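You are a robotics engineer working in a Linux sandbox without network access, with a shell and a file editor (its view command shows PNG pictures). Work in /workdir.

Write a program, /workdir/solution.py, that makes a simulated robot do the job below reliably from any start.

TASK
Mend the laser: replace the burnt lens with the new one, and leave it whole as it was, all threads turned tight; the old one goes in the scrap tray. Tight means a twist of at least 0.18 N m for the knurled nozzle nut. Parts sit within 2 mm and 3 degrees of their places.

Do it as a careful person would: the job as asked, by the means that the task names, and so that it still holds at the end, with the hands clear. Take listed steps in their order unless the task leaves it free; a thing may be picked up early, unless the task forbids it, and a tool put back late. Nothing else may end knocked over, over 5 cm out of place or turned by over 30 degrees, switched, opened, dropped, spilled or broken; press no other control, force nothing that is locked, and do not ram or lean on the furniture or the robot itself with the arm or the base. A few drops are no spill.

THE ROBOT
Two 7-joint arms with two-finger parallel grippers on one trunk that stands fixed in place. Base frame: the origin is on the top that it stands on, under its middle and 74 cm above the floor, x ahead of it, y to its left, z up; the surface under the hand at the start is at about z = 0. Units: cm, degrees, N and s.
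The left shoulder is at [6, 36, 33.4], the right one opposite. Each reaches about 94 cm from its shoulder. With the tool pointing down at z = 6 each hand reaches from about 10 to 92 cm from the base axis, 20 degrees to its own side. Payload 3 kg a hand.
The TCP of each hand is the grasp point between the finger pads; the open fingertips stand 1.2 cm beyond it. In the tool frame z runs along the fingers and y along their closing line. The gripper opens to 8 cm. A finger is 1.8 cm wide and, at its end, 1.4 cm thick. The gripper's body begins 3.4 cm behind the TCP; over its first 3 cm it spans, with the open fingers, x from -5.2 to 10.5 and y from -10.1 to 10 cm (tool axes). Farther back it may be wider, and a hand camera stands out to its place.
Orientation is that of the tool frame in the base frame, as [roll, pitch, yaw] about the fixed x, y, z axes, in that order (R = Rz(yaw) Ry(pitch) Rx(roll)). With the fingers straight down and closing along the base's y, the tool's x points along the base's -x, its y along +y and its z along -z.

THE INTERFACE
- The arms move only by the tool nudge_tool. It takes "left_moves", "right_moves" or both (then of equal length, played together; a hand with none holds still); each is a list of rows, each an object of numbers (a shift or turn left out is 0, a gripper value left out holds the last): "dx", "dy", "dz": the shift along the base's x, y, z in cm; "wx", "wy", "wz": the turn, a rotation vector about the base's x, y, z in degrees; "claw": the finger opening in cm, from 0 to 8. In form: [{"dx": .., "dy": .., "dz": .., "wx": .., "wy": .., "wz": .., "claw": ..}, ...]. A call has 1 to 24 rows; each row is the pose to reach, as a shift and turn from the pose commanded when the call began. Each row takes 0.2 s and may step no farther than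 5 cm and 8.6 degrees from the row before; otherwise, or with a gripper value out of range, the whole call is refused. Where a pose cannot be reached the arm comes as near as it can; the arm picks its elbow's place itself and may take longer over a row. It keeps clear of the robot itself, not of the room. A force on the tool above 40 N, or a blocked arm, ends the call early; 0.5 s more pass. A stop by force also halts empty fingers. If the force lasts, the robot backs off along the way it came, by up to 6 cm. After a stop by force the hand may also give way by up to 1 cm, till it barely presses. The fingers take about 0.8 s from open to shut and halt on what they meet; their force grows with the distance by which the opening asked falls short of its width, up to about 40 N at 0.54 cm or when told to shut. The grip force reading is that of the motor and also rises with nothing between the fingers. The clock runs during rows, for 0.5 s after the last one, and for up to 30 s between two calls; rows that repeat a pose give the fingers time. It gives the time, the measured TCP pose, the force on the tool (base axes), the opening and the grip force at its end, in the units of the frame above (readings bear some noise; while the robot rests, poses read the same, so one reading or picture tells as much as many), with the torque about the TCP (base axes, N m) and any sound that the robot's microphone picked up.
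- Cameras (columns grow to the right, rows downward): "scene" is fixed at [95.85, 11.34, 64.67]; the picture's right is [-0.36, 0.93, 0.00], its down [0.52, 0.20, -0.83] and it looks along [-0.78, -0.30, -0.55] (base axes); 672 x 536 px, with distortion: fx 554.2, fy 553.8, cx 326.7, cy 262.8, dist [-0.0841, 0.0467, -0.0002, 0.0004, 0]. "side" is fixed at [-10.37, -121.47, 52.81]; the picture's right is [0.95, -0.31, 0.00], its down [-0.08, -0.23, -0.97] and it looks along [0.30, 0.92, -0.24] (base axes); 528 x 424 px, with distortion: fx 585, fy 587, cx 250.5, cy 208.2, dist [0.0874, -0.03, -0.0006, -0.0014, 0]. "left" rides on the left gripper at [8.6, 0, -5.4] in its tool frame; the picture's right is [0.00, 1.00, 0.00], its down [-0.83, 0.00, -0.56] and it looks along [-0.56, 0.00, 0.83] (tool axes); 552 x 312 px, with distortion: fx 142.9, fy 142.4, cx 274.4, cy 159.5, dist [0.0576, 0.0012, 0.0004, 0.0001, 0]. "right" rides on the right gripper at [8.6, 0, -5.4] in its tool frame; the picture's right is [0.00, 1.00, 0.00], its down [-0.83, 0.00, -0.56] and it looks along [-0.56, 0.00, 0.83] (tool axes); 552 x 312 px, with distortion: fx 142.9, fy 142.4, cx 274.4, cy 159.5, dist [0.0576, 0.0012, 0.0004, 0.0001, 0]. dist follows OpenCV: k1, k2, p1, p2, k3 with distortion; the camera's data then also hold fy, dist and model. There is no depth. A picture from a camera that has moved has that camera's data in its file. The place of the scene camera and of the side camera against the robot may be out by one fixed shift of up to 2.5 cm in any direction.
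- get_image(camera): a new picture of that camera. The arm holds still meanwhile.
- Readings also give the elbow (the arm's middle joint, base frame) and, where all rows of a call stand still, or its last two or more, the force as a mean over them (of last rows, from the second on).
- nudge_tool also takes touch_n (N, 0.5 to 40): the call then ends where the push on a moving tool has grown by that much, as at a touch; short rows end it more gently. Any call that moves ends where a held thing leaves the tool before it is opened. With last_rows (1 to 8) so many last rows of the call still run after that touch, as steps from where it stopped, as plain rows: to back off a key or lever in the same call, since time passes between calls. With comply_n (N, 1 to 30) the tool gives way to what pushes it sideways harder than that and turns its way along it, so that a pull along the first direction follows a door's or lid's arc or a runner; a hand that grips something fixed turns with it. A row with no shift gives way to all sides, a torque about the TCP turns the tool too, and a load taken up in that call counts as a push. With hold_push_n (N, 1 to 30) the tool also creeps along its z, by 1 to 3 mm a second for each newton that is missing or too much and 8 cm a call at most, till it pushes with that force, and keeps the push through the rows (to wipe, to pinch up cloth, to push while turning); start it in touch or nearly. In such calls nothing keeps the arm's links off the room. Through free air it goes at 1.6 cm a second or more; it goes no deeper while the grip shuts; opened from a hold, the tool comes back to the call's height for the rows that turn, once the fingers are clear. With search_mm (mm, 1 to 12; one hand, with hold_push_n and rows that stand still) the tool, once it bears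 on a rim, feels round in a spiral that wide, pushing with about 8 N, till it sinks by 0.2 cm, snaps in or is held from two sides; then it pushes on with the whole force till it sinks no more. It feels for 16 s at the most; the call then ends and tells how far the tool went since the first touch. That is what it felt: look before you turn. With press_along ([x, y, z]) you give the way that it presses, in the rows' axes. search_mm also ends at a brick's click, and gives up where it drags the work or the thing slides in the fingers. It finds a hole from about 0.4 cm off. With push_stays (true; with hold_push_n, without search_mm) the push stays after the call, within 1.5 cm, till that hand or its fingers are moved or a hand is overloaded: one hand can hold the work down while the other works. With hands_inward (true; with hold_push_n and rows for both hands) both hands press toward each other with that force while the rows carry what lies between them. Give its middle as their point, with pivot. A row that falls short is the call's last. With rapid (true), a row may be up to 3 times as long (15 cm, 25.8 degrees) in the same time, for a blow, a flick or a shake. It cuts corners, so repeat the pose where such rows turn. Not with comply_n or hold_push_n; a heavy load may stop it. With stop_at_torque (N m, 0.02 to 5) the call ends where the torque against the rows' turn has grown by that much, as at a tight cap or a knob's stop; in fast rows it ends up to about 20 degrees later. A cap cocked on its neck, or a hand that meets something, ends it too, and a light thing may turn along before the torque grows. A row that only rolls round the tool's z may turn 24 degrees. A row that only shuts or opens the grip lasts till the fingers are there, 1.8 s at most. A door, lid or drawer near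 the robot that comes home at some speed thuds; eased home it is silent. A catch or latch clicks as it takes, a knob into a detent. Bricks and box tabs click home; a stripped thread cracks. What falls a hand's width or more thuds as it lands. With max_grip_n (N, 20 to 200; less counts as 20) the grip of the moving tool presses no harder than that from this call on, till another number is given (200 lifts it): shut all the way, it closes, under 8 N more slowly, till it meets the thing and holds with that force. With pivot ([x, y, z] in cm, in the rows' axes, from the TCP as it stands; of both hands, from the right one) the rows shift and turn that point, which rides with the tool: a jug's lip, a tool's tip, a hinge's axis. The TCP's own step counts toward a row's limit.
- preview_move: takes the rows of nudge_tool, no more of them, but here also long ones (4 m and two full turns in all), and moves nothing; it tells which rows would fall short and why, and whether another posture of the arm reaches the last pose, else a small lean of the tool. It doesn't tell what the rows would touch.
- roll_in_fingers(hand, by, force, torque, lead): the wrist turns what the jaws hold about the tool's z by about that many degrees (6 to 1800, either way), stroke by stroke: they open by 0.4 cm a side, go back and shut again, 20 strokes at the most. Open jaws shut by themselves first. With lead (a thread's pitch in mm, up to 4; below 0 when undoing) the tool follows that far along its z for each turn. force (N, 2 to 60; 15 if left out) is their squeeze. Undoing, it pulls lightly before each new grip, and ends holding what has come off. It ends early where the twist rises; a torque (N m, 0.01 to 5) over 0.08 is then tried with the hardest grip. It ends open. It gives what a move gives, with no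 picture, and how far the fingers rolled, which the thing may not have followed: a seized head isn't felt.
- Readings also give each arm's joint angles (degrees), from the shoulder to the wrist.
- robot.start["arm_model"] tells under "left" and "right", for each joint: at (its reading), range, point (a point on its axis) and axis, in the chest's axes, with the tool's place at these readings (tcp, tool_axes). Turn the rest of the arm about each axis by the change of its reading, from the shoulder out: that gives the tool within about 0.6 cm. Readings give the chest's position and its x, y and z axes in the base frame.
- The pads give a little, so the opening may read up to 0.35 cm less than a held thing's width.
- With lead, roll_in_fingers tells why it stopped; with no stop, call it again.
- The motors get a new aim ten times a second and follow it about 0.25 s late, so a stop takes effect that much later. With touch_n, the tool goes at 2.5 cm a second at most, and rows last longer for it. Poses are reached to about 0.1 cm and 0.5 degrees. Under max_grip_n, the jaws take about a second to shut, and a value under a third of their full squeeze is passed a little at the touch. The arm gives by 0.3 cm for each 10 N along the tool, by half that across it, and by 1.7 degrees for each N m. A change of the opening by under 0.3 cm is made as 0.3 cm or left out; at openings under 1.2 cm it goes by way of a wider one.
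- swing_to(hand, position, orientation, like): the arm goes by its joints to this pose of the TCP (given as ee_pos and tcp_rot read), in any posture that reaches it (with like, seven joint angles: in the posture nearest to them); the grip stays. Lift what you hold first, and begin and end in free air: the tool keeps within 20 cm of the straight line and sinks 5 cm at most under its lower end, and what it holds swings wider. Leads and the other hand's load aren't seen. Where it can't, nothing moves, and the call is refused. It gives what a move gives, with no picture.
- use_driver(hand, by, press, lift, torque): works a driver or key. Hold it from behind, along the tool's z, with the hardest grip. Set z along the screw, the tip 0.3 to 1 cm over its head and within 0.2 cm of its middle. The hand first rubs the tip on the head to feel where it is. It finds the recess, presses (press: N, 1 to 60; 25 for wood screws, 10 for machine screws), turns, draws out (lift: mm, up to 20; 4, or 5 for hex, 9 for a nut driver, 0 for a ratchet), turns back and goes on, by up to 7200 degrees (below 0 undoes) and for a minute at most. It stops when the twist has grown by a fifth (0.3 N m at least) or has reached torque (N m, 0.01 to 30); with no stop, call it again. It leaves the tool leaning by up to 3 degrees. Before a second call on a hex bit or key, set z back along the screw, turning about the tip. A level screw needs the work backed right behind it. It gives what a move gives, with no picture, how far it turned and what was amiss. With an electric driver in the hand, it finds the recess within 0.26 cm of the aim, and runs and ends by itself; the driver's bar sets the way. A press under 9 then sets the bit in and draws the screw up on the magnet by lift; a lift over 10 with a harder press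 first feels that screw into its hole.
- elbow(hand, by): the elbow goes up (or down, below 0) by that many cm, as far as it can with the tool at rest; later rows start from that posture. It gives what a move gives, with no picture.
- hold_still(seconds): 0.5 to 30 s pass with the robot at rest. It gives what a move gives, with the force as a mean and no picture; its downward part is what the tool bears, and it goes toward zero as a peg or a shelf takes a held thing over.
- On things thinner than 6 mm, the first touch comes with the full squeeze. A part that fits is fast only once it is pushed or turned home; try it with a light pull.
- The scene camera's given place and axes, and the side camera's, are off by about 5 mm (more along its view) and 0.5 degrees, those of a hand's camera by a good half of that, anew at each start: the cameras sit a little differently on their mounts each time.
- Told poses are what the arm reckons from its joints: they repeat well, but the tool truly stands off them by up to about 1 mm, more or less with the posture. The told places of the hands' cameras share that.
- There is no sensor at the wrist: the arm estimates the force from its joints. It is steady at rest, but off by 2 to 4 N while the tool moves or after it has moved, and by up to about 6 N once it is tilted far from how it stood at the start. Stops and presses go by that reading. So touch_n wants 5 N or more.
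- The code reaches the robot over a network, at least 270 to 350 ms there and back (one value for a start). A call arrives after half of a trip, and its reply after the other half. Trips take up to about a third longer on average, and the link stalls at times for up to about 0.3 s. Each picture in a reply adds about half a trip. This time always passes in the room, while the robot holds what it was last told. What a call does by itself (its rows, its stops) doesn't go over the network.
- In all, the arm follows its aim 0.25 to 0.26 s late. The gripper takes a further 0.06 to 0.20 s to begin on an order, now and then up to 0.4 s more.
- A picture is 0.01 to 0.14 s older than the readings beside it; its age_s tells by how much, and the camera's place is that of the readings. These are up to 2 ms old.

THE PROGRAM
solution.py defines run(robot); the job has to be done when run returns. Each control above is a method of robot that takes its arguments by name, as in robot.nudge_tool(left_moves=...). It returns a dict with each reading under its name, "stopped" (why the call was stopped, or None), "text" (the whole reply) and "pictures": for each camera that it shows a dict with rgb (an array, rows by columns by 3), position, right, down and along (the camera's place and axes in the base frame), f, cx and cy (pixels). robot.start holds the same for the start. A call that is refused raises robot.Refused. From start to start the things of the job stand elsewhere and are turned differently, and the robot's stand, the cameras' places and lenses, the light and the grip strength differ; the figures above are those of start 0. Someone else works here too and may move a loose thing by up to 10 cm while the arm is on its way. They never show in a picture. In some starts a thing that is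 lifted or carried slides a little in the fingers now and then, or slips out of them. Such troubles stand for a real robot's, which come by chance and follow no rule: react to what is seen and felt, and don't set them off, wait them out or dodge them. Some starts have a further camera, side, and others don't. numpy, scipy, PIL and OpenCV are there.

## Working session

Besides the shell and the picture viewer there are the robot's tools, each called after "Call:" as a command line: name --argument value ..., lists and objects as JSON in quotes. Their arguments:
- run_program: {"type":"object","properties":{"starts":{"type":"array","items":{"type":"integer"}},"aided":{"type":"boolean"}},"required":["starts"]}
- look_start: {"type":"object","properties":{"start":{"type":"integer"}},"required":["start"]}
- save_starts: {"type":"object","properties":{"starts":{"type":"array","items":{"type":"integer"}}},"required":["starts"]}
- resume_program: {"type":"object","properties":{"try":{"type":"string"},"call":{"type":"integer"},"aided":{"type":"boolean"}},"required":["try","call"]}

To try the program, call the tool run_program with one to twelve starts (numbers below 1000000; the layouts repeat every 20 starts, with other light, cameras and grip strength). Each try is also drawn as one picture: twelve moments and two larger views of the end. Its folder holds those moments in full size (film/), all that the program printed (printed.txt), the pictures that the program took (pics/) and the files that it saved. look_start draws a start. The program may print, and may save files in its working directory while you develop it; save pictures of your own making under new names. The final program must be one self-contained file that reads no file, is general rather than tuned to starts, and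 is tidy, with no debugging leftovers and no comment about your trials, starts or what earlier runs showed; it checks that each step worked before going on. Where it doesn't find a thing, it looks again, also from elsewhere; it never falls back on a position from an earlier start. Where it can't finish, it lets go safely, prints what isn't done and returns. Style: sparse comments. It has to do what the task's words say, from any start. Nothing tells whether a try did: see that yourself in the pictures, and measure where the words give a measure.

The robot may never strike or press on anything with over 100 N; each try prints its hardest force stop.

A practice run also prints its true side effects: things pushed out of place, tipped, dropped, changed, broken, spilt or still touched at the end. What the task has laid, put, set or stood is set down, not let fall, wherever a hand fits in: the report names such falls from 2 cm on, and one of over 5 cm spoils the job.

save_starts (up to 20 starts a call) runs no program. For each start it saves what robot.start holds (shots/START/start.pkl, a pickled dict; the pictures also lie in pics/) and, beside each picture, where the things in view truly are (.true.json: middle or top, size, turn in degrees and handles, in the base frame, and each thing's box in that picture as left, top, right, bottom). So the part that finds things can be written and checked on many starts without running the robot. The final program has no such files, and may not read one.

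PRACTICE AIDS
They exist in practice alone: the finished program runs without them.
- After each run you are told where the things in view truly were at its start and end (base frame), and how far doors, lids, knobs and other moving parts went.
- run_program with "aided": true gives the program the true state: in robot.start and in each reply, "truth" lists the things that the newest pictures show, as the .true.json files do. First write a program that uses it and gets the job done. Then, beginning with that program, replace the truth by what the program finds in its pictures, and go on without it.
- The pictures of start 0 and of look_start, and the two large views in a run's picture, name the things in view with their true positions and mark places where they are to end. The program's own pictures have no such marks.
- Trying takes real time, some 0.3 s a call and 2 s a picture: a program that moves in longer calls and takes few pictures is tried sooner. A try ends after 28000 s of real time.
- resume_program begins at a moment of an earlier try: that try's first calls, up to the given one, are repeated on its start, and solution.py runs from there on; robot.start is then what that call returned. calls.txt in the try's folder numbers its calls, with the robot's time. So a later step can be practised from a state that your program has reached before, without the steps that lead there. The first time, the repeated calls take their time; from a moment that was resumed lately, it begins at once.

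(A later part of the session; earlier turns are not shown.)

```bash
cd /workdir; ls; wc -l src/*; cat build.sh; cat src/a_head.py src/b_shapes.py
```

```text
build.sh
dev.py
e1.py
e2.py
e3.py
e4.py
e5.py
e6.py
e7.py
e8.py
ed.py
ik.py
lib0.py
mont.py
pics
runs
shots
solution.py
src
start0
t1.py
t2.py
tab.py
v
vis0.py
x1.py
x2.py
x3.py
x4.py
   89 src/a_head.py
  140 src/b_shapes.py
  239 src/c_vision.py
   54 src/d_room.py
  222 src/e_arm.py
  698 src/f_job.py
   73 src/z_debug.py
 1515 total
#!/bin/bash
cd /workdir
if [ "$1" = final ]; then cat src/[a-f]_*.py > solution.py; else cat src/[a-f]_*.py src/z_debug.py $1 > solution.py; fi
python3 -c "import ast;ast.parse(open('solution.py').read())" && python3 -c "import solution" && rm -f log.txt calls.pkl
"""Replace the burnt lens of the laser head: take it apart, swap the lens, rebuild it, tighten it.

Lengths are in cm, angles in degrees; poses are 4x4 matrices in the base frame.
"""
from collections import namedtuple
from itertools import chain, islice

import cv2
import numpy as np
from scipy import ndimage
from scipy.spatial.transform import Rotation

inv, norm = np.linalg.inv, np.linalg.norm

# The laser head, measured from the middle of its foot.
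LENS_Z, RING_Z, PLATE_Z, NUT_Z = 6.0, 7.3, 9.0, 9.8
STUD_YS, STUD_TOP = (-5.5, 5.5), 11.2
PITCH, THREAD_DEPTH = 0.1, 0.63
TRAY_FLOOR = 0.4

ABOVE_NOZZLE = 11.85  # the lowest TCP at a nut that keeps the palm off the nozzle's tip
NUT_OPENING = 3.25  # any wider, and a finger brushes the nozzle as the wrist rolls
MIN_LEAN = -22  # any farther, and the hand's camera meets the table
TIGHT = 0.2  # N m

ALL_EDGES = "top bottom sides"


# ---------------------------------------------------------------- poses

def pose(xyz=(0, 0, 0), turn=(0, 0, 0)):
    T = np.eye(4)
    T[:3, :3] = Rotation.from_rotvec(turn, degrees=True).as_matrix()
    T[:3, 3] = xyz
    return T


def upright(xyz, yaw=0.0):
    return pose(xyz, (0, 0, yaw))


def tool_pose(xyz, yaw, lean=0.0):
    """Fingers down. At yaw 0 they close along y, with the camera on the -x side."""
    return upright(xyz, yaw) @ pose(turn=(0, 180 + lean, 0))


def raised(T, dz):
    return pose((0, 0, dz)) @ T


def apply(T, points):
    return np.asarray(points, float) @ T[:3, :3].T + T[:3, 3]


def turn_between(A, B):
    return Rotation.from_matrix(B[:3, :3] @ A[:3, :3].T).as_rotvec(degrees=True)


def yaw_of(T):
    return np.degrees(np.arctan2(-T[0, 1], T[1, 1]))


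def tilt_of(T):
    return np.degrees(np.arccos(np.clip(T[2, 2], -1, 1)))


def righting_lean(held):
    """The tool's lean at which a thing with this pose in the tool frame stands upright."""
    return np.degrees(np.arctan2(held[0, 2], -held[2, 2]))


def alike(A, B):
    return norm((A - B)[:3, 3]) < 3 and norm(turn_between(A, B)) < 11 + 14 * (abs(A[2, 2] - B[2, 2]) < 0.01)


def wrap(angle):
    return (angle + 180) % 360 - 180


def grid(xs, ys, zs):
    axes = np.meshgrid(xs, ys, zs, indexing="ij")
    return np.stack(axes, -1).reshape(-1, 3).astype(float)


def circle(r, z, n=16, y=0.0):
    a = np.arange(n) * 2 * np.pi / n
    return np.c_[r * np.cos(a), y + r * np.sin(a), np.full(n, z)]


# ---------------------------------------------------------------- shapes

class Solid:
    def contains(self, P, grow=0.0):
        return self.overshoot(P).max(-1) < grow

    def distance(self, P):
        q = self.overshoot(P)
        return norm(np.maximum(q, 0), axis=-1) + np.minimum(q.max(-1), 0)


class Box(Solid):
    def __init__(self, lo, hi, edges="top"):
        self.lo, self.hi, self.edges = np.minimum(lo, hi), np.maximum(lo, hi), edges

    def overshoot(self, P):
        return np.maximum(self.lo - P, P - self.hi)

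    def skin(self, spacing):
        P = grid(*(np.linspace(a, b, int((b - a) / spacing) + 2) for a, b in zip(self.lo, self.hi)))
        return P[~self.contains(P, -0.01)]

    def outline(self, eye, edges):
        """Points and tangents along the rims."""
        for z in [self.hi[2]] * ("top" in edges) + [self.lo[2]] * ("bottom" in edges):
            for k in (0, 1):
                along = np.arange(self.lo[k] + 0.4, self.hi[k] - 0.3, 0.3)
                for side in (self.lo, self.hi):
                    P = np.tile([side[0], side[1], z], (len(along), 1)).astype(float)
                    P[:, k] = along
                    yield P, np.tile(np.eye(3)[k], (len(along), 1))


class Round(Solid):
    """An upright cylinder or cone, with an optional bore."""

    def __init__(self, z0, z1, r0, r1=None, y=0.0, bore=0.0, edges=ALL_EDGES):
        self.z0, self.z1, self.r0, self.r1 = z0, z1, r0, r0 if r1 is None else r1
        self.y, self.bore, self.edges = y, bore, edges
        self.lo, self.hi = np.array([-r0, y - r0, z0]), np.array([r0, y + r0, z1])

    def radius(self, z):
        return np.interp(z, (self.z0, self.z1), (self.r0, self.r1))

    def overshoot(self, P):
        z = P[..., 2]
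        return np.stack([np.hypot(P[..., 0], P[..., 1] - self.y) - self.radius(z),
                         np.maximum(self.z0 - z, z - self.z1)], -1)

    def skin(self, spacing):
        return np.vstack([circle(self.radius(z), z, int(6.3 * self.r0 / spacing) + 6, self.y)
                          for z in np.linspace(self.z0, self.z1, int((self.z1 - self.z0) / spacing) + 2)])

    def outline(self, eye, edges):
        rims = [(self.r1, self.z1), (self.bore, self.z1)] * ("top" in edges)
        rims += [(self.r0, self.z0), (self.bore, self.z0)] * ("bottom" in edges)
        for r, z in rims:
            if r:
                P = circle(r, z, int(14 + 24 * r), self.y)
                yield P, np.c_[self.y - P[:, 1], P[:, 0], np.zeros(len(P))] / r
        slope = (self.r1 - self.r0) / (self.z1 - self.z0)
        cos = (self.r0 + slope * (eye[2] - self.z0)) / np.hypot(eye[0], eye[1] - self.y)
        if "sides" in edges and abs(cos) < 0.9:
            h = np.arange(0.2, self.z1 - self.z0 - 0.1, 0.2)[:, None]
            for a in np.arctan2(eye[1] - self.y, eye[0]) + np.arccos(cos) * np.array([1, -1]):
                out = np.array([np.cos(a), np.sin(a), 0])
                up = slope * out + (0, 0, 1)
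                yield self.r0 * out + (0, self.y, self.z0) + h * up, np.tile(up, (len(h), 1))


def skin(solids, spacing=1.2):
    return np.vstack([solid.skin(spacing) for solid in solids])


def distance_to(things, points):
    """The signed distance of points from things given as (kind, pose)."""
    return np.min([solid.distance(apply(inv(T), points)) for kind, T in things for solid in kind.solids], 0)


class Kind:
    """A kind of thing: its solids and its look as (colour, points).

    A loose part is gripped by its waist, with the TCP at grip_z when it stands. Its look is given
    about the waist, and tilts are the ways in which it may come to lie.
    """

    def __init__(self, solids, look, width=0.0, waist=0.0, grip_z=0.0, tilts=(0,)):
        self.solids, self.look, self.width = solids, look, width
        self.waist, self.grip_z, self.tilts = waist, grip_z, tilts
        self.height = max(s.hi[2] for s in solids)
        self.round = all(isinstance(s, Round) for s in solids)


def patch(colour, inner, outer):
    return [(colour, circle(inner, 0.3, 8)), ("not " + colour, circle(outer, 0, 12))]


NUT = Kind([Round(0, 0.65, 0.75, edges=""), Round(0.65, 1.54, 1.28)],
           patch("black", 0.7, 2.2), 2.6, 1.1, 1.6, (0, 44, 90, 180))
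RING = Kind([Round(0, 0.6, 2.05, bore=1.5, edges=""), Round(0.6, 1.7, 2.6, bore=1.5)],
            patch("blue", 2.05, 3.8), 5.2, 1.15, 2.0, (0, 45, 90, 180))
CELL = [Round(0, 1.9, 2.6, bore=2.1, edges="top sides")]
LENS = Kind(CELL, patch("glass", 1.2, 3.2), 5.2, 0.95, 1.97, (0, 30, 90))
BURNT = Kind(CELL, patch("soot", 1.2, 3.6), 5.2, 0.95, 1.97, (0, 30, 90))
PLATE = Kind([Box((-2.7, -6.9, 0), (2.7, 6.9, 0.8)), Round(0.8, 3.1, 1.57, edges="sides"),
              Round(3.1, 6.03, 1.57, 0.63, edges="top sides")],
             patch("copper", 0.8, 4.0), 3.2, 2.6, 2.9, (0, 112))
TRAY = Kind([Box((5.1 * s, -6.5, 0), (5.5 * s, 6.5, 2.8)) for s in (-1, 1)]
            + [Box((-5.5, 6.1 * s, 0), (5.5, 6.5 * s, 2.8)) for s in (-1, 1)]
            + [Box((-5.5, -6.5, 0), (5.5, 6.5, TRAY_FLOOR), "")],
            [("red", grid((-4.6, -2, 2, 4.6), (-5.6, -2, 2, 5.6), 2.6)),
             ("table", np.r_[grid((-6.8, 6.8), (-5, 0, 5), 2), grid((-4, 0, 4), (-7.8, 7.8), 2)])])
BODY = Kind([Box((-6, -10, 0), (6, 10, 0.8)), Box((-4, -7, 0), (4, 7, 6), ""),
             Box((-3.2, -8.2, 0), (3.2, 8.2, 4), ""), Box((4, -1.9, 0), (11.7, 1.9, 5.2), ""),
             Round(6, 6.6, 3.25, edges="")]
            + [Round(6, STUD_TOP, 0.5, y=y, edges="") for y in STUD_YS], [])
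HEAD = Kind(BODY.solids + [Round(6, 9, 2.6, edges="")],
            [("copper", circle(0.7, 12.5, 8)),
             ("dim", np.vstack([circle(0.8, 11.4, 8, y) for y in STUD_YS])),
             ("steel", grid((-2.1, 2.1), (-3.6, -2.6, 2.6, 3.6), 9.8)),
             ("steel", grid((-5.3, 5.3), (-9.3, 9.3), 0.8)),
             ("yellow", grid((10.4, 11), (-0.4, 0.4), 3.6))])
PLATE_PLACE = pose((0, 0, PLATE_Z))
NUT_PLACES = [pose((0, y, NUT_Z)) for y in STUD_YS]
WHOLE_HEAD = [(HEAD, np.eye(4)), (PLATE, PLATE_PLACE)] + [(NUT, p) for p in NUT_PLACES]


def fingers(opening):
    y = opening / 2
    return [box for s in (-1, 1) for box in (
        Box((-0.95, s * (y - 0.05), -1.0), (0.95, s * (y + 1.45), 1.2)),
        Box((-1.05, s * (y + 0.3), -2.0), (1.05, s * (y + 2.2), -0.4)),
        Box((-1.1, s * (y + 0.3), -3.4), (1.1, s * (y + 2.7), -1.6)))]


PALM = [Box((-3.2, -10.2, -12), (3.2, 10.2, -3.4)), Box((-5.3, -2.2, -9), (0, 2.2, -4.5))]
HAND_CAMERA = [Box((6.8, -1.8, -9), (11, 1.8, -4.5)), Box((3, -1, -12), (9, 1, -7))]
HAND_SKIN = np.r_[skin(PALM + HAND_CAMERA), skin([Round(-30, -12, 6.5)], 3)]
```

```bash
cd /workdir; cat src/c_vision.py src/d_room.py
```

```text
# ---------------------------------------------------------------- seeing

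def ramp(v, zero, one):
    return np.clip((v - zero) / (one - zero), 0, 1)


def camera_pose(picture):
    T = np.eye(4)
    T[:3] = np.array([picture[k] for k in ("right", "down", "along", "position")]).T
    return T


class Camera:
    """A hand camera: its told place on the tool, the error of that, and the table's colour in it."""

    def __init__(self, mount):
        self.mount = mount
        self.error = np.zeros(6)
        self.table = None


class View:
    def __init__(self, picture, camera, opening):
        self.camera, self.opening = camera, opening
        self.told = camera_pose(picture)
        self.tool = self.told @ inv(camera.mount)
        self.focal = np.array([picture["f"], picture.get("fy", picture["f"])])
        self.centre = np.array([picture["cx"], picture["cy"]])
        self.dist = picture.get("dist", np.zeros(5))
        self.rgb = cv2.GaussianBlur(picture["rgb"].astype(np.float32), (0, 0), 0.7)
        self.size = np.array(self.rgb.shape[1::-1])
        self.open = self._unhidden()
        self.colours = self._colours()

    def frame(self):
        return self.told @ pose(self.camera.error[:3], self.camera.error[3:])

    def project(self, points):
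        c = apply(inv(self.frame()), points)
        x, y = np.moveaxis(c[..., :2] / np.maximum(c[..., 2:], 1e-3), -1, 0).clip(-4, 4)
        k1, k2, p1, p2, k3 = self.dist
        r2 = x * x + y * y
        g = 1 + r2 * (k1 + r2 * (k2 + r2 * k3))
        u = x * g + 2 * p1 * x * y + p2 * (r2 + 2 * x * x)
        v = y * g + 2 * p2 * x * y + p1 * (r2 + 2 * y * y)
        return np.where(c[..., 2:] > 0.5, np.stack([u, v], -1) * self.focal + self.centre, -99)

    def sample(self, image, points):
        """The image's values at these points, and which of them are in sight."""
        uv = np.rint(self.project(points)).astype(int)
        u, v = np.moveaxis(np.clip(uv, 0, self.size - 1), -1, 0)
        return image[v, u], self.open[v, u]

    def _unhidden(self):
        mask = np.zeros(self.rgb.shape[:2], np.uint8)
        mask[3:int(0.87 * self.size[1]), 3:-3] = 1
        for box in fingers(self.opening):
            corners = self.project(apply(self.tool, grid(*zip(box.lo, box.hi))))
            cv2.fillConvexPoly(mask, cv2.convexHull(np.rint(corners).astype(np.int32)), 0)
        return cv2.erode(mask, np.ones((5, 5), np.uint8)) > 0

    def _colours(self):
        """Soft colour classes, taken relative to the table top."""
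        log = np.log(self.rgb + 6)
        f = np.dstack([log[..., 0] - log[..., 1], log[..., 2] - log[..., 1], log[..., 1]])
        if self.camera.table is None:
            values, seen = self.sample(f, grid(np.arange(5, 50, 1.5), np.arange(-35, 35, 1.5), 0))
            close = norm(values[seen, None, :2] - values[seen, :2], axis=-1) < 0.08
            self.camera.table = np.median(values[seen][close[close.sum(1).argmax()]], axis=0)
        alike = self.open & (norm((f - self.camera.table)[..., :2], axis=-1) < 0.13)
        table = np.median(f[alike], axis=0) if alike.mean() > 0.05 else self.camera.table
        red, blue, light = np.moveaxis(f - table, -1, 0)
        grey = ramp(red, 0.08, 0.2) * ramp(red, 0.8, 0.6) * ramp(abs(blue + 0.02), 0.28, 0.18)
        colours = {
            "table": ramp(abs(red), 0.19, 0.11) * ramp(abs(blue), 0.13, 0.07)
            * ramp(light, -1.2, -0.8) * ramp(light, 0.45, 0.3),
            "steel": grey * ramp(light, -0.45, -0.05),
            "dim": ramp(light, 0.1, -0.5),
            "black": ramp(light, -0.45, -0.8) * ramp(red, 0.6, 0.45) * ramp(blue, 0.3, 0.18),
            "glass": ramp(blue - 0.15 * red, 0.04, 0.1) * ramp(blue, 0.4, 0.25) * ramp(light, -0.7, -0.4),
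            "soot": ramp(red, 0.3, 0.4) * ramp(red, 1.0, 0.8) * ramp(blue, -0.035, -0.08)
            * ramp(light, 0.3, 0.0),
            "blue": ramp(blue, 0.25, 0.45),
            "red": ramp(red, 0.9, 1.2) * ramp(blue, -0.3, -0.15),
            "copper": ramp(red, 0.35, 0.5) * ramp(blue, -0.1, -0.22) * ramp(blue, -0.9, -0.7),
            "yellow": ramp(blue, -0.2, -0.5),
        }
        return {**colours, **{"not " + name: 1 - image for name, image in colours.items()}}

    def nearest_edges(self, uv, normal, reach):
        """Offsets along the normals to the most telling edge, and its weight."""
        steps = np.arange(-reach - 1, reach + 1.01, 0.5)
        at = (uv[:, None] + steps[:, None] * normal[:, None]).astype(np.float32)
        profile = cv2.remap(self.rgb, at[..., 0], at[..., 1], cv2.INTER_CUBIC,
                            borderMode=cv2.BORDER_REPLICATE)
        g = norm(profile[:, 2:] - profile[:, :-2], axis=-1)
        peaks = (g[:, 1:-1] >= g[:, :-2]) & (g[:, 1:-1] > g[:, 2:])
        merit = peaks * np.sqrt(g[:, 1:-1]) * np.exp(-(steps[2:-2] / reach) ** 2)
        k, rows = merit.argmax(1), np.arange(len(uv))
        a, b, c = g[rows, k], g[rows, k + 1], g[rows, k + 2]
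        offset = steps[k + 2] + 0.25 * (c - a) / np.maximum(2 * b - a - c, 1e-3)
        return offset.clip(-reach, reach), peaks[rows, k] * ramp(b, 3, 20)


def likeness(views, look, centres, yaw=0.0):
    """How well the pictures match a look placed at each centre, from 0 to 1."""
    scores = []
    for colour, points in look:
        P = centres[:, None] + apply(upright((0, 0, 0), yaw), points)
        total, count = 0.0, 0.0
        for view in views:
            values, seen = view.sample(view.colours[colour], P)
            total, count = total + (values * seen).mean(1), count + seen.mean(1)
        scores.append(total / np.maximum(count, 0.75))
    return np.prod(np.array(scores) + 0.02, axis=0) ** (1 / len(scores))


def search(views, kind, around, radius):
    """The best upright pose of the head or the tray near a point, and its likeness."""
    offsets = np.arange(-radius, radius + 0.01, 0.4)
    centres = grid(around[0] + offsets, around[1] + offsets, 0)
    colour, points = kind.look[0]
    centres = centres[np.argsort(-likeness(views, [(colour, points[::2])], centres))[:1200]]
    turns = np.arange(0, 360, 4)
    scores = np.array([likeness(views, kind.look, centres, yaw) for yaw in turns])
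    i, j = np.nonzero(scores >= scores.max() - 0.02)
    best = np.unravel_index(scores.argmax(), scores.shape)
    near = (norm(centres[j] - centres[best[1]], axis=1) < 2) & (abs(i - best[0]) < 4)
    return upright(centres[j[near]].mean(0), turns[i[near]].mean()), scores.max()


def patches(views, kind, centres):
    """Where among centres a part of this kind seems to lie, the likeliest place first."""
    scores = likeness(views, kind.look, centres) if views else np.zeros(0)
    while scores.max(initial=0) > 0.45:
        apart = norm(centres - centres[scores.argmax()], axis=1)
        yield centres[(apart < 1.5) & (scores > scores.max() - 0.05)].mean(0)
        scores[apart < 4] = 0


def visible_outline(view, pieces, T, others):
    """Outline points and tangents, in the frame T, of pieces given as (kind, pose in T)."""
    eye = view.frame()[:3, 3]
    points, tangents = [], []
    for kind, place in pieces:
        fallen = tilt_of(T @ place) > 25
        for solid in kind.solids:
            for P, D in solid.outline(apply(inv(T @ place), eye), ALL_EDGES if fallen else solid.edges):
                points.append(apply(place, P))
                tangents.append(D @ place[:3, :3].T)
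    points, tangents = np.vstack(points), np.vstack(tangents)
    P = apply(T, points)
    seen = view.sample(view.open, P)[1]
    rays = (eye - P) / norm(eye - P, axis=1, keepdims=True)
    marched = P[:, None] + np.r_[0.15:2:0.15, 2:18:0.4][:, None] * rays[:, None]
    for kind, place in [(k, T @ p) for k, p in pieces] + list(others):
        Q = apply(inv(place), marched)
        lo, hi = Q.min(0), Q.max(0)
        for solid in kind.solids:
            steps = np.all((hi > solid.lo) & (lo < solid.hi), axis=1)
            seen &= ~solid.contains(Q[:, steps], -0.02).any(1)
    return points[seen], tangents[seen]


Fit = namedtuple("Fit", "pose support")
ON_TABLE, LOOSE = (1, 1, 1e-3, 1e-3, 1e-3, 10), (1, 1, 1, 20, 20, 20)


def fit(views, pieces, start, slack=ON_TABLE, others=(), calibrate=False, reaches=(5, 3, 2, 1.5, 1.5)):
    """Move a model until its outline lies on the pictures' edges.

    slack gives the expected error of start along and about its own axes. With calibrate the
    camera's mounting error is solved for as well.
    """
    camera = views[0].camera
    spread = np.r_[slack, (0.3, 0.3, 0.3, 0.4, 0.4, 0.4) if calibrate else ()]
    x = np.r_[np.zeros(6), camera.error if calibrate else ()]

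    def placed(x):
        if calibrate:
            camera.error = x[6:]
        return start @ pose(x[:3], x[3:6])

    for reach in reaches:
        T, matches = placed(x), []
        for view in views:
            P, D = visible_outline(view, pieces, T, others)
            if len(P):
                uv = view.project(apply(T, P))
                normal = (view.project(apply(T, P + 0.02 * D)) - uv)[:, ::-1] * (1, -1)
                normal /= norm(normal, axis=1, keepdims=True) + 1e-9
                offset, weight = view.nearest_edges(uv, normal, reach)
                matches.append((view, P, normal, uv + offset[:, None] * normal, weight))
        if sum(len(m[1]) for m in matches) < 12:
            return Fit(start, 0.0)
        weight = np.concatenate([m[4] for m in matches])

        def misses(x):
            T = placed(x)
            return np.concatenate([((view.project(apply(T, P)) - edge) * normal).sum(1)
                                   for view, P, normal, edge, _ in matches])

        r = misses(x)
        J = np.array([misses(x + 1e-3 * e) - r for e in np.eye(len(x))]).T / 1e-3
        step = np.zeros(len(x))
        for _ in range(8):
            w = weight / (1 + ((r + J @ step) / (0.3 * reach)) ** 2)
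            H = J.T @ (J * w[:, None]) + np.diag(spread ** -2.0)
            step = -np.linalg.solve(H, J.T @ (w * r) + x / spread ** 2)
        x = x + step
    return Fit(placed(x), np.mean((abs(misses(x)) < 0.8) & (weight > 0.1)))


def fit_lying(views, kind, centre, things):
    """The pose of a part that lies near centre, any way up, on the table or on things."""
    points = skin(kind.solids, 0.5)

    def attempt(place, start, slack, **options):
        frame, support = fit(views, [(kind, place)], start, slack, **options)
        P = apply(frame @ place, points)
        gap = min(P[:, 2].min(), distance_to(things, P).min())
        merit = support - 0.6 * np.clip(abs(gap) - 0.2, 0, 0.5) + 0.08 * (slack is ON_TABLE)
        return merit, support, place, frame, slack

    rough = []
    for tilt in kind.tilts:
        place = pose(turn=(0, tilt, 0)) @ pose((0, 0, -kind.waist))
        lying = np.r_[centre[:2], -apply(place, points)[:, 2].min()]
        symmetric = kind.round and tilt % 180 == 0
        starts = [(centre + (0, 0, dz), LOOSE) for dz in ((-1, 0, 1) if symmetric else (0,))]
        starts += [(lying, ON_TABLE)] * bool(centre[2] < 5)
        for yaw in [0] if symmetric else np.arange(0, 360, 45 if kind.round else 22.5):
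            rough += [attempt(place, upright(at, yaw), slack, reaches=(7, 5, 3, 2)) for at, slack in starts]
    fine = [attempt(*a[2:], others=things, reaches=(3, 2, 1.5, 1.5))
            for a in sorted(rough, key=lambda a: a[0])[-6:]]
    _, support, place, frame, _ = max(fine, key=lambda a: a[0])
    return Fit(frame @ place, support)


# ---------------------------------------------------------------- free space

class Room:
    """Where the table is bare, and how far any point is from the things on it."""

    CELL, FAR = 0.5, 3.0
    CORNER, SHAPE = np.array([-15.0, -65.0, 0.0]), (180, 260, 64)

    def __init__(self):
        self.bare = np.zeros(self.SHAPE[:2], bool)
        self.axes = [c + self.CELL * np.arange(n) for c, n in zip(self.CORNER, self.SHAPE)]
        self.leeway = self.distance = None

    def note(self, view):
        floor = grid(self.axes[0], self.axes[1], 0)
        table, seen = view.sample(view.colours["table"], floor)
        eye = view.frame()[:3, 3]
        steep = norm(floor[:, :2] - eye[:2], axis=1) < 2.2 * eye[2]
        self.bare |= ((table > 0.5) & seen & steep).reshape(self.bare.shape)

    def build(self, things, explained):
        """things are obstacles; whatever else hides the table, explained aside, is taken as a mound."""
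        known = np.full(self.SHAPE, self.FAR, np.float32)
        covered = np.zeros(self.SHAPE[:2], bool)
        for (kind, T), in_the_way in [(t, True) for t in things] + [(t, False) for t in explained]:
            P = apply(T, skin(kind.solids))
            near = [np.nonzero((a > lo - self.FAR) & (a < hi + self.FAR))[0]
                    for a, lo, hi in zip(self.axes, P.min(0), P.max(0))]
            d = distance_to([(kind, T)], grid(*(a[i] for a, i in zip(self.axes, near))))
            d = d.reshape([len(i) for i in near])
            covered[np.ix_(*near[:2])] |= (d < 0.2).any(2)
            if in_the_way:
                known[np.ix_(*near)] = np.minimum(known[np.ix_(*near)], d)
        spread = ndimage.distance_transform_edt
        level = self.bare | (spread(~covered) * self.CELL < 1.6)
        labels = ndimage.label(ndimage.binary_opening(level, iterations=2))[0]
        unknown = ndimage.binary_opening(labels != np.bincount(labels.ravel())[1:].argmax() + 1)
        self.leeway = (spread(~unknown) - spread(unknown)) * self.CELL
        s, z = self.leeway[..., None], self.axes[2]
        mounds = np.maximum(np.maximum(s, z - 27), (z - 2.5 + 1.8 * s) / np.hypot(1, 1.8))
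        self.distance = np.minimum(known, mounds.astype(np.float32))

    def lookup(self, field, points):
        index = np.moveaxis((points - self.CORNER) / self.CELL, -1, 0)[:field.ndim]
        return ndimage.map_coordinates(field, index, order=1, mode="nearest")

    def clearance(self, points):
        """The least distance over the last axis of points."""
        return self.lookup(self.distance, points).min(-1)

    def deep_in_mound(self, points):
        return self.lookup(self.leeway, points) < -3.5
```

```bash
cd /workdir; cat src/e_arm.py src/z_debug.py
```

```text
# ---------------------------------------------------------------- arms

class Mishap(Exception):
    """A step went wrong in a way that another attempt may mend."""


class GiveUp(Exception):
    pass


class Arm:
    REST = {"left": (56, 28, 54), "right": (36, -56, 48)}
    STROKE, ROLL_STEP = 285.0, 23.9

    def __init__(self, robot, side, readings):
        self.robot, self.side, self.readings = robot, side, readings
        model = robot.start["arm_model"][side]
        self.base = np.array(model["point"][0][:2]) + robot.start["chest position"][:2]
        self.wrist_range = model["range"][6]
        self.wrist_sign = -np.sign(np.dot(model["axis"][6], model["tool_axes"][2]))
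        self.bias, self.bias_samples = np.zeros(3), []
        self.camera = Camera(inv(self.tool) @ camera_pose(robot.start["pictures"][side]))
        self.part = self.held = self.width = self.stopped = None

    def reading(self, name):
        return self.readings[f"{self.side}_{name}"]

    @property
    def tool(self):
        turn = Rotation.from_euler("xyz", self.reading("tcp_rot"), degrees=True)
        return pose(self.bias + self.reading("ee_pos"), turn.as_rotvec(degrees=True))

    @property
    def opening(self):
        return self.reading("grip_width")

    def holding(self):
        return self.part is not None and abs(self.opening - self.width) < 0.5

    def holds_squarely(self):
        """Whether the fingers close across the waist of the part, at right angles to its axis."""
        return abs(self.held[1, 2]) < 0.27 and abs(self.width - self.part.kind.width) < 0.35

    def holds_upright(self):
        return self.holds_squarely() and tilt_of(self.held) > 174 and norm(self.held[:2, 3]) < 0.5

    def call(self, name, **arguments):
        reply = getattr(self.robot, name)(**arguments)
        self.readings.update(reply)
        self.stopped = reply["stopped"]
        if self.part and not self.holding():
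            raise Mishap(f"the {self.part.name} slipped")

    def nudge(self, rows, **options):
        self.call("nudge_tool", **{f"{self.side}_moves": rows}, **options)

    def look(self):
        picture = self.robot.get_image(camera=self.side)["pictures"][self.side]
        self.learn_bias(np.array(picture["position"]))
        return View(picture, self.camera, self.opening)

    def learn_bias(self, eye):
        """Split the camera's told place into its mount and a steady bias of the pose readings."""
        self.bias_samples.append(np.c_[np.eye(3), self.tool[:3, :3], eye - self.reading("ee_pos")])
        rows = np.vstack(self.bias_samples + [0.1 * np.eye(3, 7)])
        x = np.linalg.lstsq(rows[:, :6], rows[:, 6], rcond=None)[0]
        self.bias, self.camera.mount[:3, 3] = x[:3], x[3:]

    def close(self):
        self.nudge([{"claw": 0}], max_grip_n=200)

    def open(self, width):
        self.part = self.held = None
        self.nudge([{"claw": width}])

    def spread(self, width):
        if abs(self.opening - width) > 0.3:
            self.open(width)

    def lift_elbow(self):
        """Bring a drooping elbow back over the line from the shoulder to the hand."""
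        out = np.radians(self.bearing(self.tool[:3, 3]))
        if abs((self.reading("elbow")[:2] - self.base) @ (-np.sin(out), np.cos(out))) > 10:
            self.call("elbow", hand=self.side, by=30)

    def radius(self, points):
        return norm(np.asarray(points)[..., :2] - self.base, axis=-1)

    def bearing(self, point):
        return np.degrees(np.arctan2(point[1] - self.base[1], point[0] - self.base[0]))

    def within_reach(self, point):
        """The nearest point on the same bearing where the elbow stays ahead of the shoulder."""
        least = np.interp(point[2], (8, 20, 30, 40), (32, 39, 45, 48))
        radius = self.radius(point)
        return np.r_[self.base + (point[:2] - self.base) * np.clip(radius, least, 70) / radius, point[2]]

    def wrist_turn(self, goal):
        """The turn about the vertical that leads to goal, and the wrist's room to spare there."""
        turn = wrap(yaw_of(goal) - yaw_of(self.tool)) + np.array([0, -360, 360])
        swing = wrap(self.bearing(goal[:3, 3]) - self.bearing(self.tool[:3, 3]))
        angle = self.reading("joint angles")[6] + self.wrist_sign * (turn - swing)
        spare = np.minimum(angle - self.wrist_range[0], self.wrist_range[1] - angle)
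        return turn[spare.argmax()], spare.max()

    def line(self, goal, step, start=None, turn_step=8.0):
        """Poses on the straight way to goal, or on an arc where that passes near the shoulder."""
        start = self.tool if start is None else start
        yaw = wrap(yaw_of(goal) - yaw_of(start))
        if abs(yaw) > 10:
            yaw = self.wrist_turn(goal)[0] - self.wrist_turn(start)[0]
        rest = turn_between(start, upright((0, 0, 0), -yaw) @ goal)
        a, b = start[:3, 3], goal[:3, 3]
        way = np.linspace(a, b, 50)
        radii = np.linspace(self.radius(a), self.radius(b), 50)
        if self.radius(way).min() < min(radii.min() - 0.5, 35):
            angles = np.radians(np.linspace(self.bearing(a), self.bearing(b), 50))
            way[:, :2] = self.base + radii[:, None] * np.c_[np.cos(angles), np.sin(angles)]
        length = 49 * norm(np.diff(way, axis=0), axis=1).max()
        n = int(max(length / step, (abs(yaw) + norm(rest)) / turn_step)) + 1
        poses = []
        for f in np.arange(1, n + 1) / n:
            T = upright((0, 0, 0), f * yaw) @ pose(turn=f * rest) @ start
            T[:3, 3] = [np.interp(49 * f, range(50), c) for c in way.T]
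            poses.append(T)
        return poses

    @staticmethod
    def rows(start, poses):
        rows, last = [], np.zeros(3)
        for T in poses:
            turn = turn_between(start, T)
            other_way = turn * (1 - 360 / max(norm(turn), 1e-6))
            last = min(turn, other_way, key=lambda t: norm(t - last))
            values = np.r_[T[:3, 3] - start[:3, 3], last].tolist()
            rows.append(dict(zip(("dx", "dy", "dz", "wx", "wy", "wz"), values)))
        return rows

    def can_follow(self, waypoints):
        poses = [self.tool]
        for T in waypoints:
            poses += self.line(T, 15, poses[-1], 60)
        reply = self.robot.preview_move(**{f"{self.side}_moves": self.rows(poses[0], poses[1:25])})
        return "fall short" not in reply["text"]

    def slide(self, goal, step=4.0, **options):
        """Go straight toward goal, as far as nothing stops the hand."""
        poses = [self.tool] + self.line(goal, step) + [goal] * (1 + (step > 1))
        for i in range(0, len(poses) - 1, 20):
            self.nudge(self.rows(poses[i], poses[i + 1:i + 21]), **options)
            if self.stopped:
                return

    def miss(self, goal):
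        return norm(goal[:3, 3] - self.tool[:3, 3]) + 0.1 * norm(turn_between(self.tool, goal))

    def move(self, goal, step=4.0, **options):
        for _ in range(2):
            self.slide(goal, step, **options)
            if self.miss(goal) < 0.5:
                return
        raise Mishap(f"the {self.side} hand was held up on its way")

    def rise_to(self, height):
        """Go up, and outward where the elbow would otherwise swing back."""
        for level in (17, height):
            goal = raised(self.tool, level - self.tool[2, 3])
            if level == height:
                goal[:3, 3] = self.within_reach(goal[:3, 3]) if self.radius(goal[:3, 3]) < 40 else goal[:3, 3]
            if self.tool[2, 3] < level - 2:
                self.move(goal)

    def settle(self, goal, within=0.04):
        for _ in range(4):
            self.slide(goal, 0.5)
            error = self.tool[:3, 3] - goal[:3, 3]
            if norm(error[:2]) < within and norm(turn_between(self.tool, goal)) < 0.5:
                return

    def lower(self, goal, force=6.0, beyond=0.25):
        """Go down gently until something carries the load; gives the height left above goal."""
        for push in (force, force + 3):
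            self.slide(raised(goal, -beyond), 0.15, touch_n=push)
            gap = self.tool[2, 3] - goal[2, 3]
            if gap < 0.12:
                break
        return gap

    def feel_in(self, goal, within_mm):
        self.nudge([{"dz": 0}] * 3, hold_push_n=8, search_mm=within_mm, press_along=[0, 0, -1])
        return self.tool[2, 3] - goal[2, 3]

    def roll_rows(self, angle, rise=0.0):
        n = int(abs(angle) / self.ROLL_STEP) + 1
        return [{"wz": float(angle * k / n), "dz": float(rise * k / n)} for k in range(1, n + 1)]

    def roll(self, angle):
        self.nudge(self.roll_rows(angle))

    def wind_up_angle(self, way):
        """The roll to where a whole stroke (way 1: anticlockwise from above) can begin."""
        centred = self.wrist_sign * (np.mean(self.wrist_range) - self.reading("joint angles")[6])
        return centred - way * self.STROKE / 2

    def stroke(self, angle, **options):
        """Turn a gripped nut along its thread."""
        self.nudge(self.roll_rows(angle, PITCH * angle / 360), **options)

    def regrip(self, way, height):
        """Let go of the nut, wind the wrist up and take the nut again at this height."""
        rows = self.roll_rows(self.wind_up_angle(way), height - self.tool[2, 3])
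        self.part = self.held = None
        self.nudge([{"claw": NUT_OPENING}] + rows + [{**rows[-1], "claw": 0}], max_grip_n=200)
        if abs(self.opening - NUT.width) > 0.4:
            raise Mishap("the fingers missed the nut")

    def pulls_free(self, distance):
        start = self.tool
        self.slide(raised(start, distance), 0.15, touch_n=7)
        return self.tool[2, 3] - start[2, 3] > 0.75 * distance




# ======== development wrapper
import pickle, time, traceback, sys
np.set_printoptions(precision=2, suppress=True, linewidth=200)
LOG = open('log.txt', 'w'); CALLS = open('calls.pkl', 'wb'); STATE = {'n': 0, 'truth': None, 'clock': 0, 'k': 0}
def log(*a):
    print(f"[{STATE['clock']:.0f}|{STATE['k']}]", *a, file=LOG, flush=True)
def where():
    f = sys._getframe(2); out = []
    while f and len(out) < 3:
        if f.f_code.co_name not in ('nudge', 'slide', 'call', '_call', 'g', '<lambda>'): out.append(f.f_code.co_name)
        f = f.f_back
    return '<'.join(out)
_c0 = Arm.call
def _call(self, name, **kw):
    w = where(); before = (self.tool, self.reading('joint angles'))
    try: _c0(self, name, **kw)
    finally:
        pickle.dump((self.side, name, kw, before, self.tool, self.reading('joint angles'), self.reading('elbow'), self.stopped), CALLS); CALLS.flush()
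        STATE['k'] += 1
        r = self.readings; STATE['clock'] = r['clock']; T = self.tool
        extra = [l for l in r['text'].split('\n') if not l.startswith(('left_', 'right_', 'left j', 'right j', 'chest', 'clock', 'stopped', 'head pan', 'stops so far'))]
        log('  ', self.side[0], w, T[:3, 3], 'yaw %.1f tilt %.1f' % (wrap(yaw_of(T)), 180 - tilt_of(T)), 'F', self.reading('contact_force'), 'Tz', self.reading('wrist_torque')[2], 'w', self.opening, 'g', self.reading('gripper_force'), 'q1,3,7', *[round(self.reading('joint angles')[i]) for i in (0, 2, 6)], 'el', np.round(self.reading('elbow')).astype(int), (self.stopped or '').split('; the commanded')[0][:110], extra or '')
Arm.call = _call
_cf = Arm.can_follow
def can_follow(self, w):
    ok = _cf(self, w); STATE['k'] += 1
    log('   preview', self.side[0], w[-1][:3, 3], 'yaw %.0f tilt %.0f' % (wrap(yaw_of(w[-1])), 180 - tilt_of(w[-1])), ok); return ok
Arm.can_follow = can_follow
def look(self):
    reply = self.robot.get_image(camera=self.side); STATE['k'] += 1
    p = reply['pictures'][self.side]; STATE['n'] += 1; STATE['truth'] = reply.get('truth')
    pickle.dump(dict(picture=p, tool=self.tool, mount=self.camera.mount.copy(), side=self.side, parts=[(q.pose, q.fitted) for q in STATE['job'].parts], tag=STATE.get('tag'), opening=self.opening, error=self.camera.error, table=self.camera.table, held=self.held, truth=reply.get('truth'), part=self.part and self.part.name, where=where(), head=STATE['job'].head), open(f"v{STATE['n']:03d}.pkl", 'wb'))
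    self.learn_bias(np.array(p['position']))
    T = camera_pose(p) @ inv(self.camera.mount)
    log('look', STATE['n'], where(), 'lag', T[:3, 3] - self.tool[:3, 3], *[f'true held {apply(inv(T), c)} tilt {ti}' for c, _, ti in (tru(self.part.name) if self.part else []) if norm(apply(inv(T), c)) < 4])
    return View(p, self.camera, self.opening)
Arm.look = look
def tru(name):
    key = {'nozzle nut': 'knurled nozzle nut', 'new lens': 'lens'}.get(name, name)
    return [(t['centre'], t['yaw'], t['tilt']) for t in (STATE['truth'] or []) if t['name'] == key and 'centre' in t] or ''
_fit = fit
def fit(views, pieces, start, *a, **k):
    f = _fit(views, pieces, start, *a, **k); d = inv(start) @ f.pose; w = where()
    if not w.startswith(('attempt', '<listcomp><follow', 'follow')):
        log('   fit', w, 'at', (f.pose @ pieces[0][1])[:3, 3], 'd', d[:3, 3], turn_between(np.eye(4), d), 'support %.2f' % f.support, *(['cam', views[0].camera.error] if k.get('calibrate') else []))
    return f
_fl = fit_lying
def fit_lying(views, kind, centre, things):
    f = _fl(views, kind, centre, things); log('   lying', centre, '->', apply(f.pose, (0, 0, kind.height / 2)), 'tilt %.0f support %.2f' % (tilt_of(f.pose), f.support)); return f
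_search = search
def search(*a, **k):
    T, s = _search(*a, **k); log('   search', T[:3, 3], 'yaw %.0f score %.2f' % (yaw_of(T), s)); return T, s
def spy(name):
    f = getattr(Job, name)
    def g(self, *a, **k):
        part = next((x for x in a if isinstance(x, Part)), None); nm = part.name if part else ''
        if name in ('transfer', 'recover', 'hunt', 'relay'): log('==', name, nm)
        t = time.process_time(); r = f(self, *a, **k)
        if name in ('measure_grip', 'follow', 'is_seated', 'examine'):
            log('->', name, nm, r, *(['held', self.arm.held[:3, 3], 'tilt %.1f' % (180 - tilt_of(self.arm.held))] if name == 'measure_grip' else [part.pose[:3, 3]] if part.pose is not None else []), tru(nm))
        if name.startswith('plan'): log('->', name, nm, r is not None, 'cpu %.1f' % (time.process_time() - t))
        return r
    setattr(Job, name, g)
for n_ in ('transfer', 'recover', 'hunt', 'relay', 'measure_grip', 'follow', 'examine', 'is_seated', 'plan_pick', 'plan_spot', 'plan_discard'): spy(n_)
_init = Job.__init__
def init(self, robot): _init(self, robot); STATE['job'] = self
Job.__init__ = init
_print = print
def print(*a, **k):
    if 'file' not in k: log('!!', *a)
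    _print(*a, **k)
```

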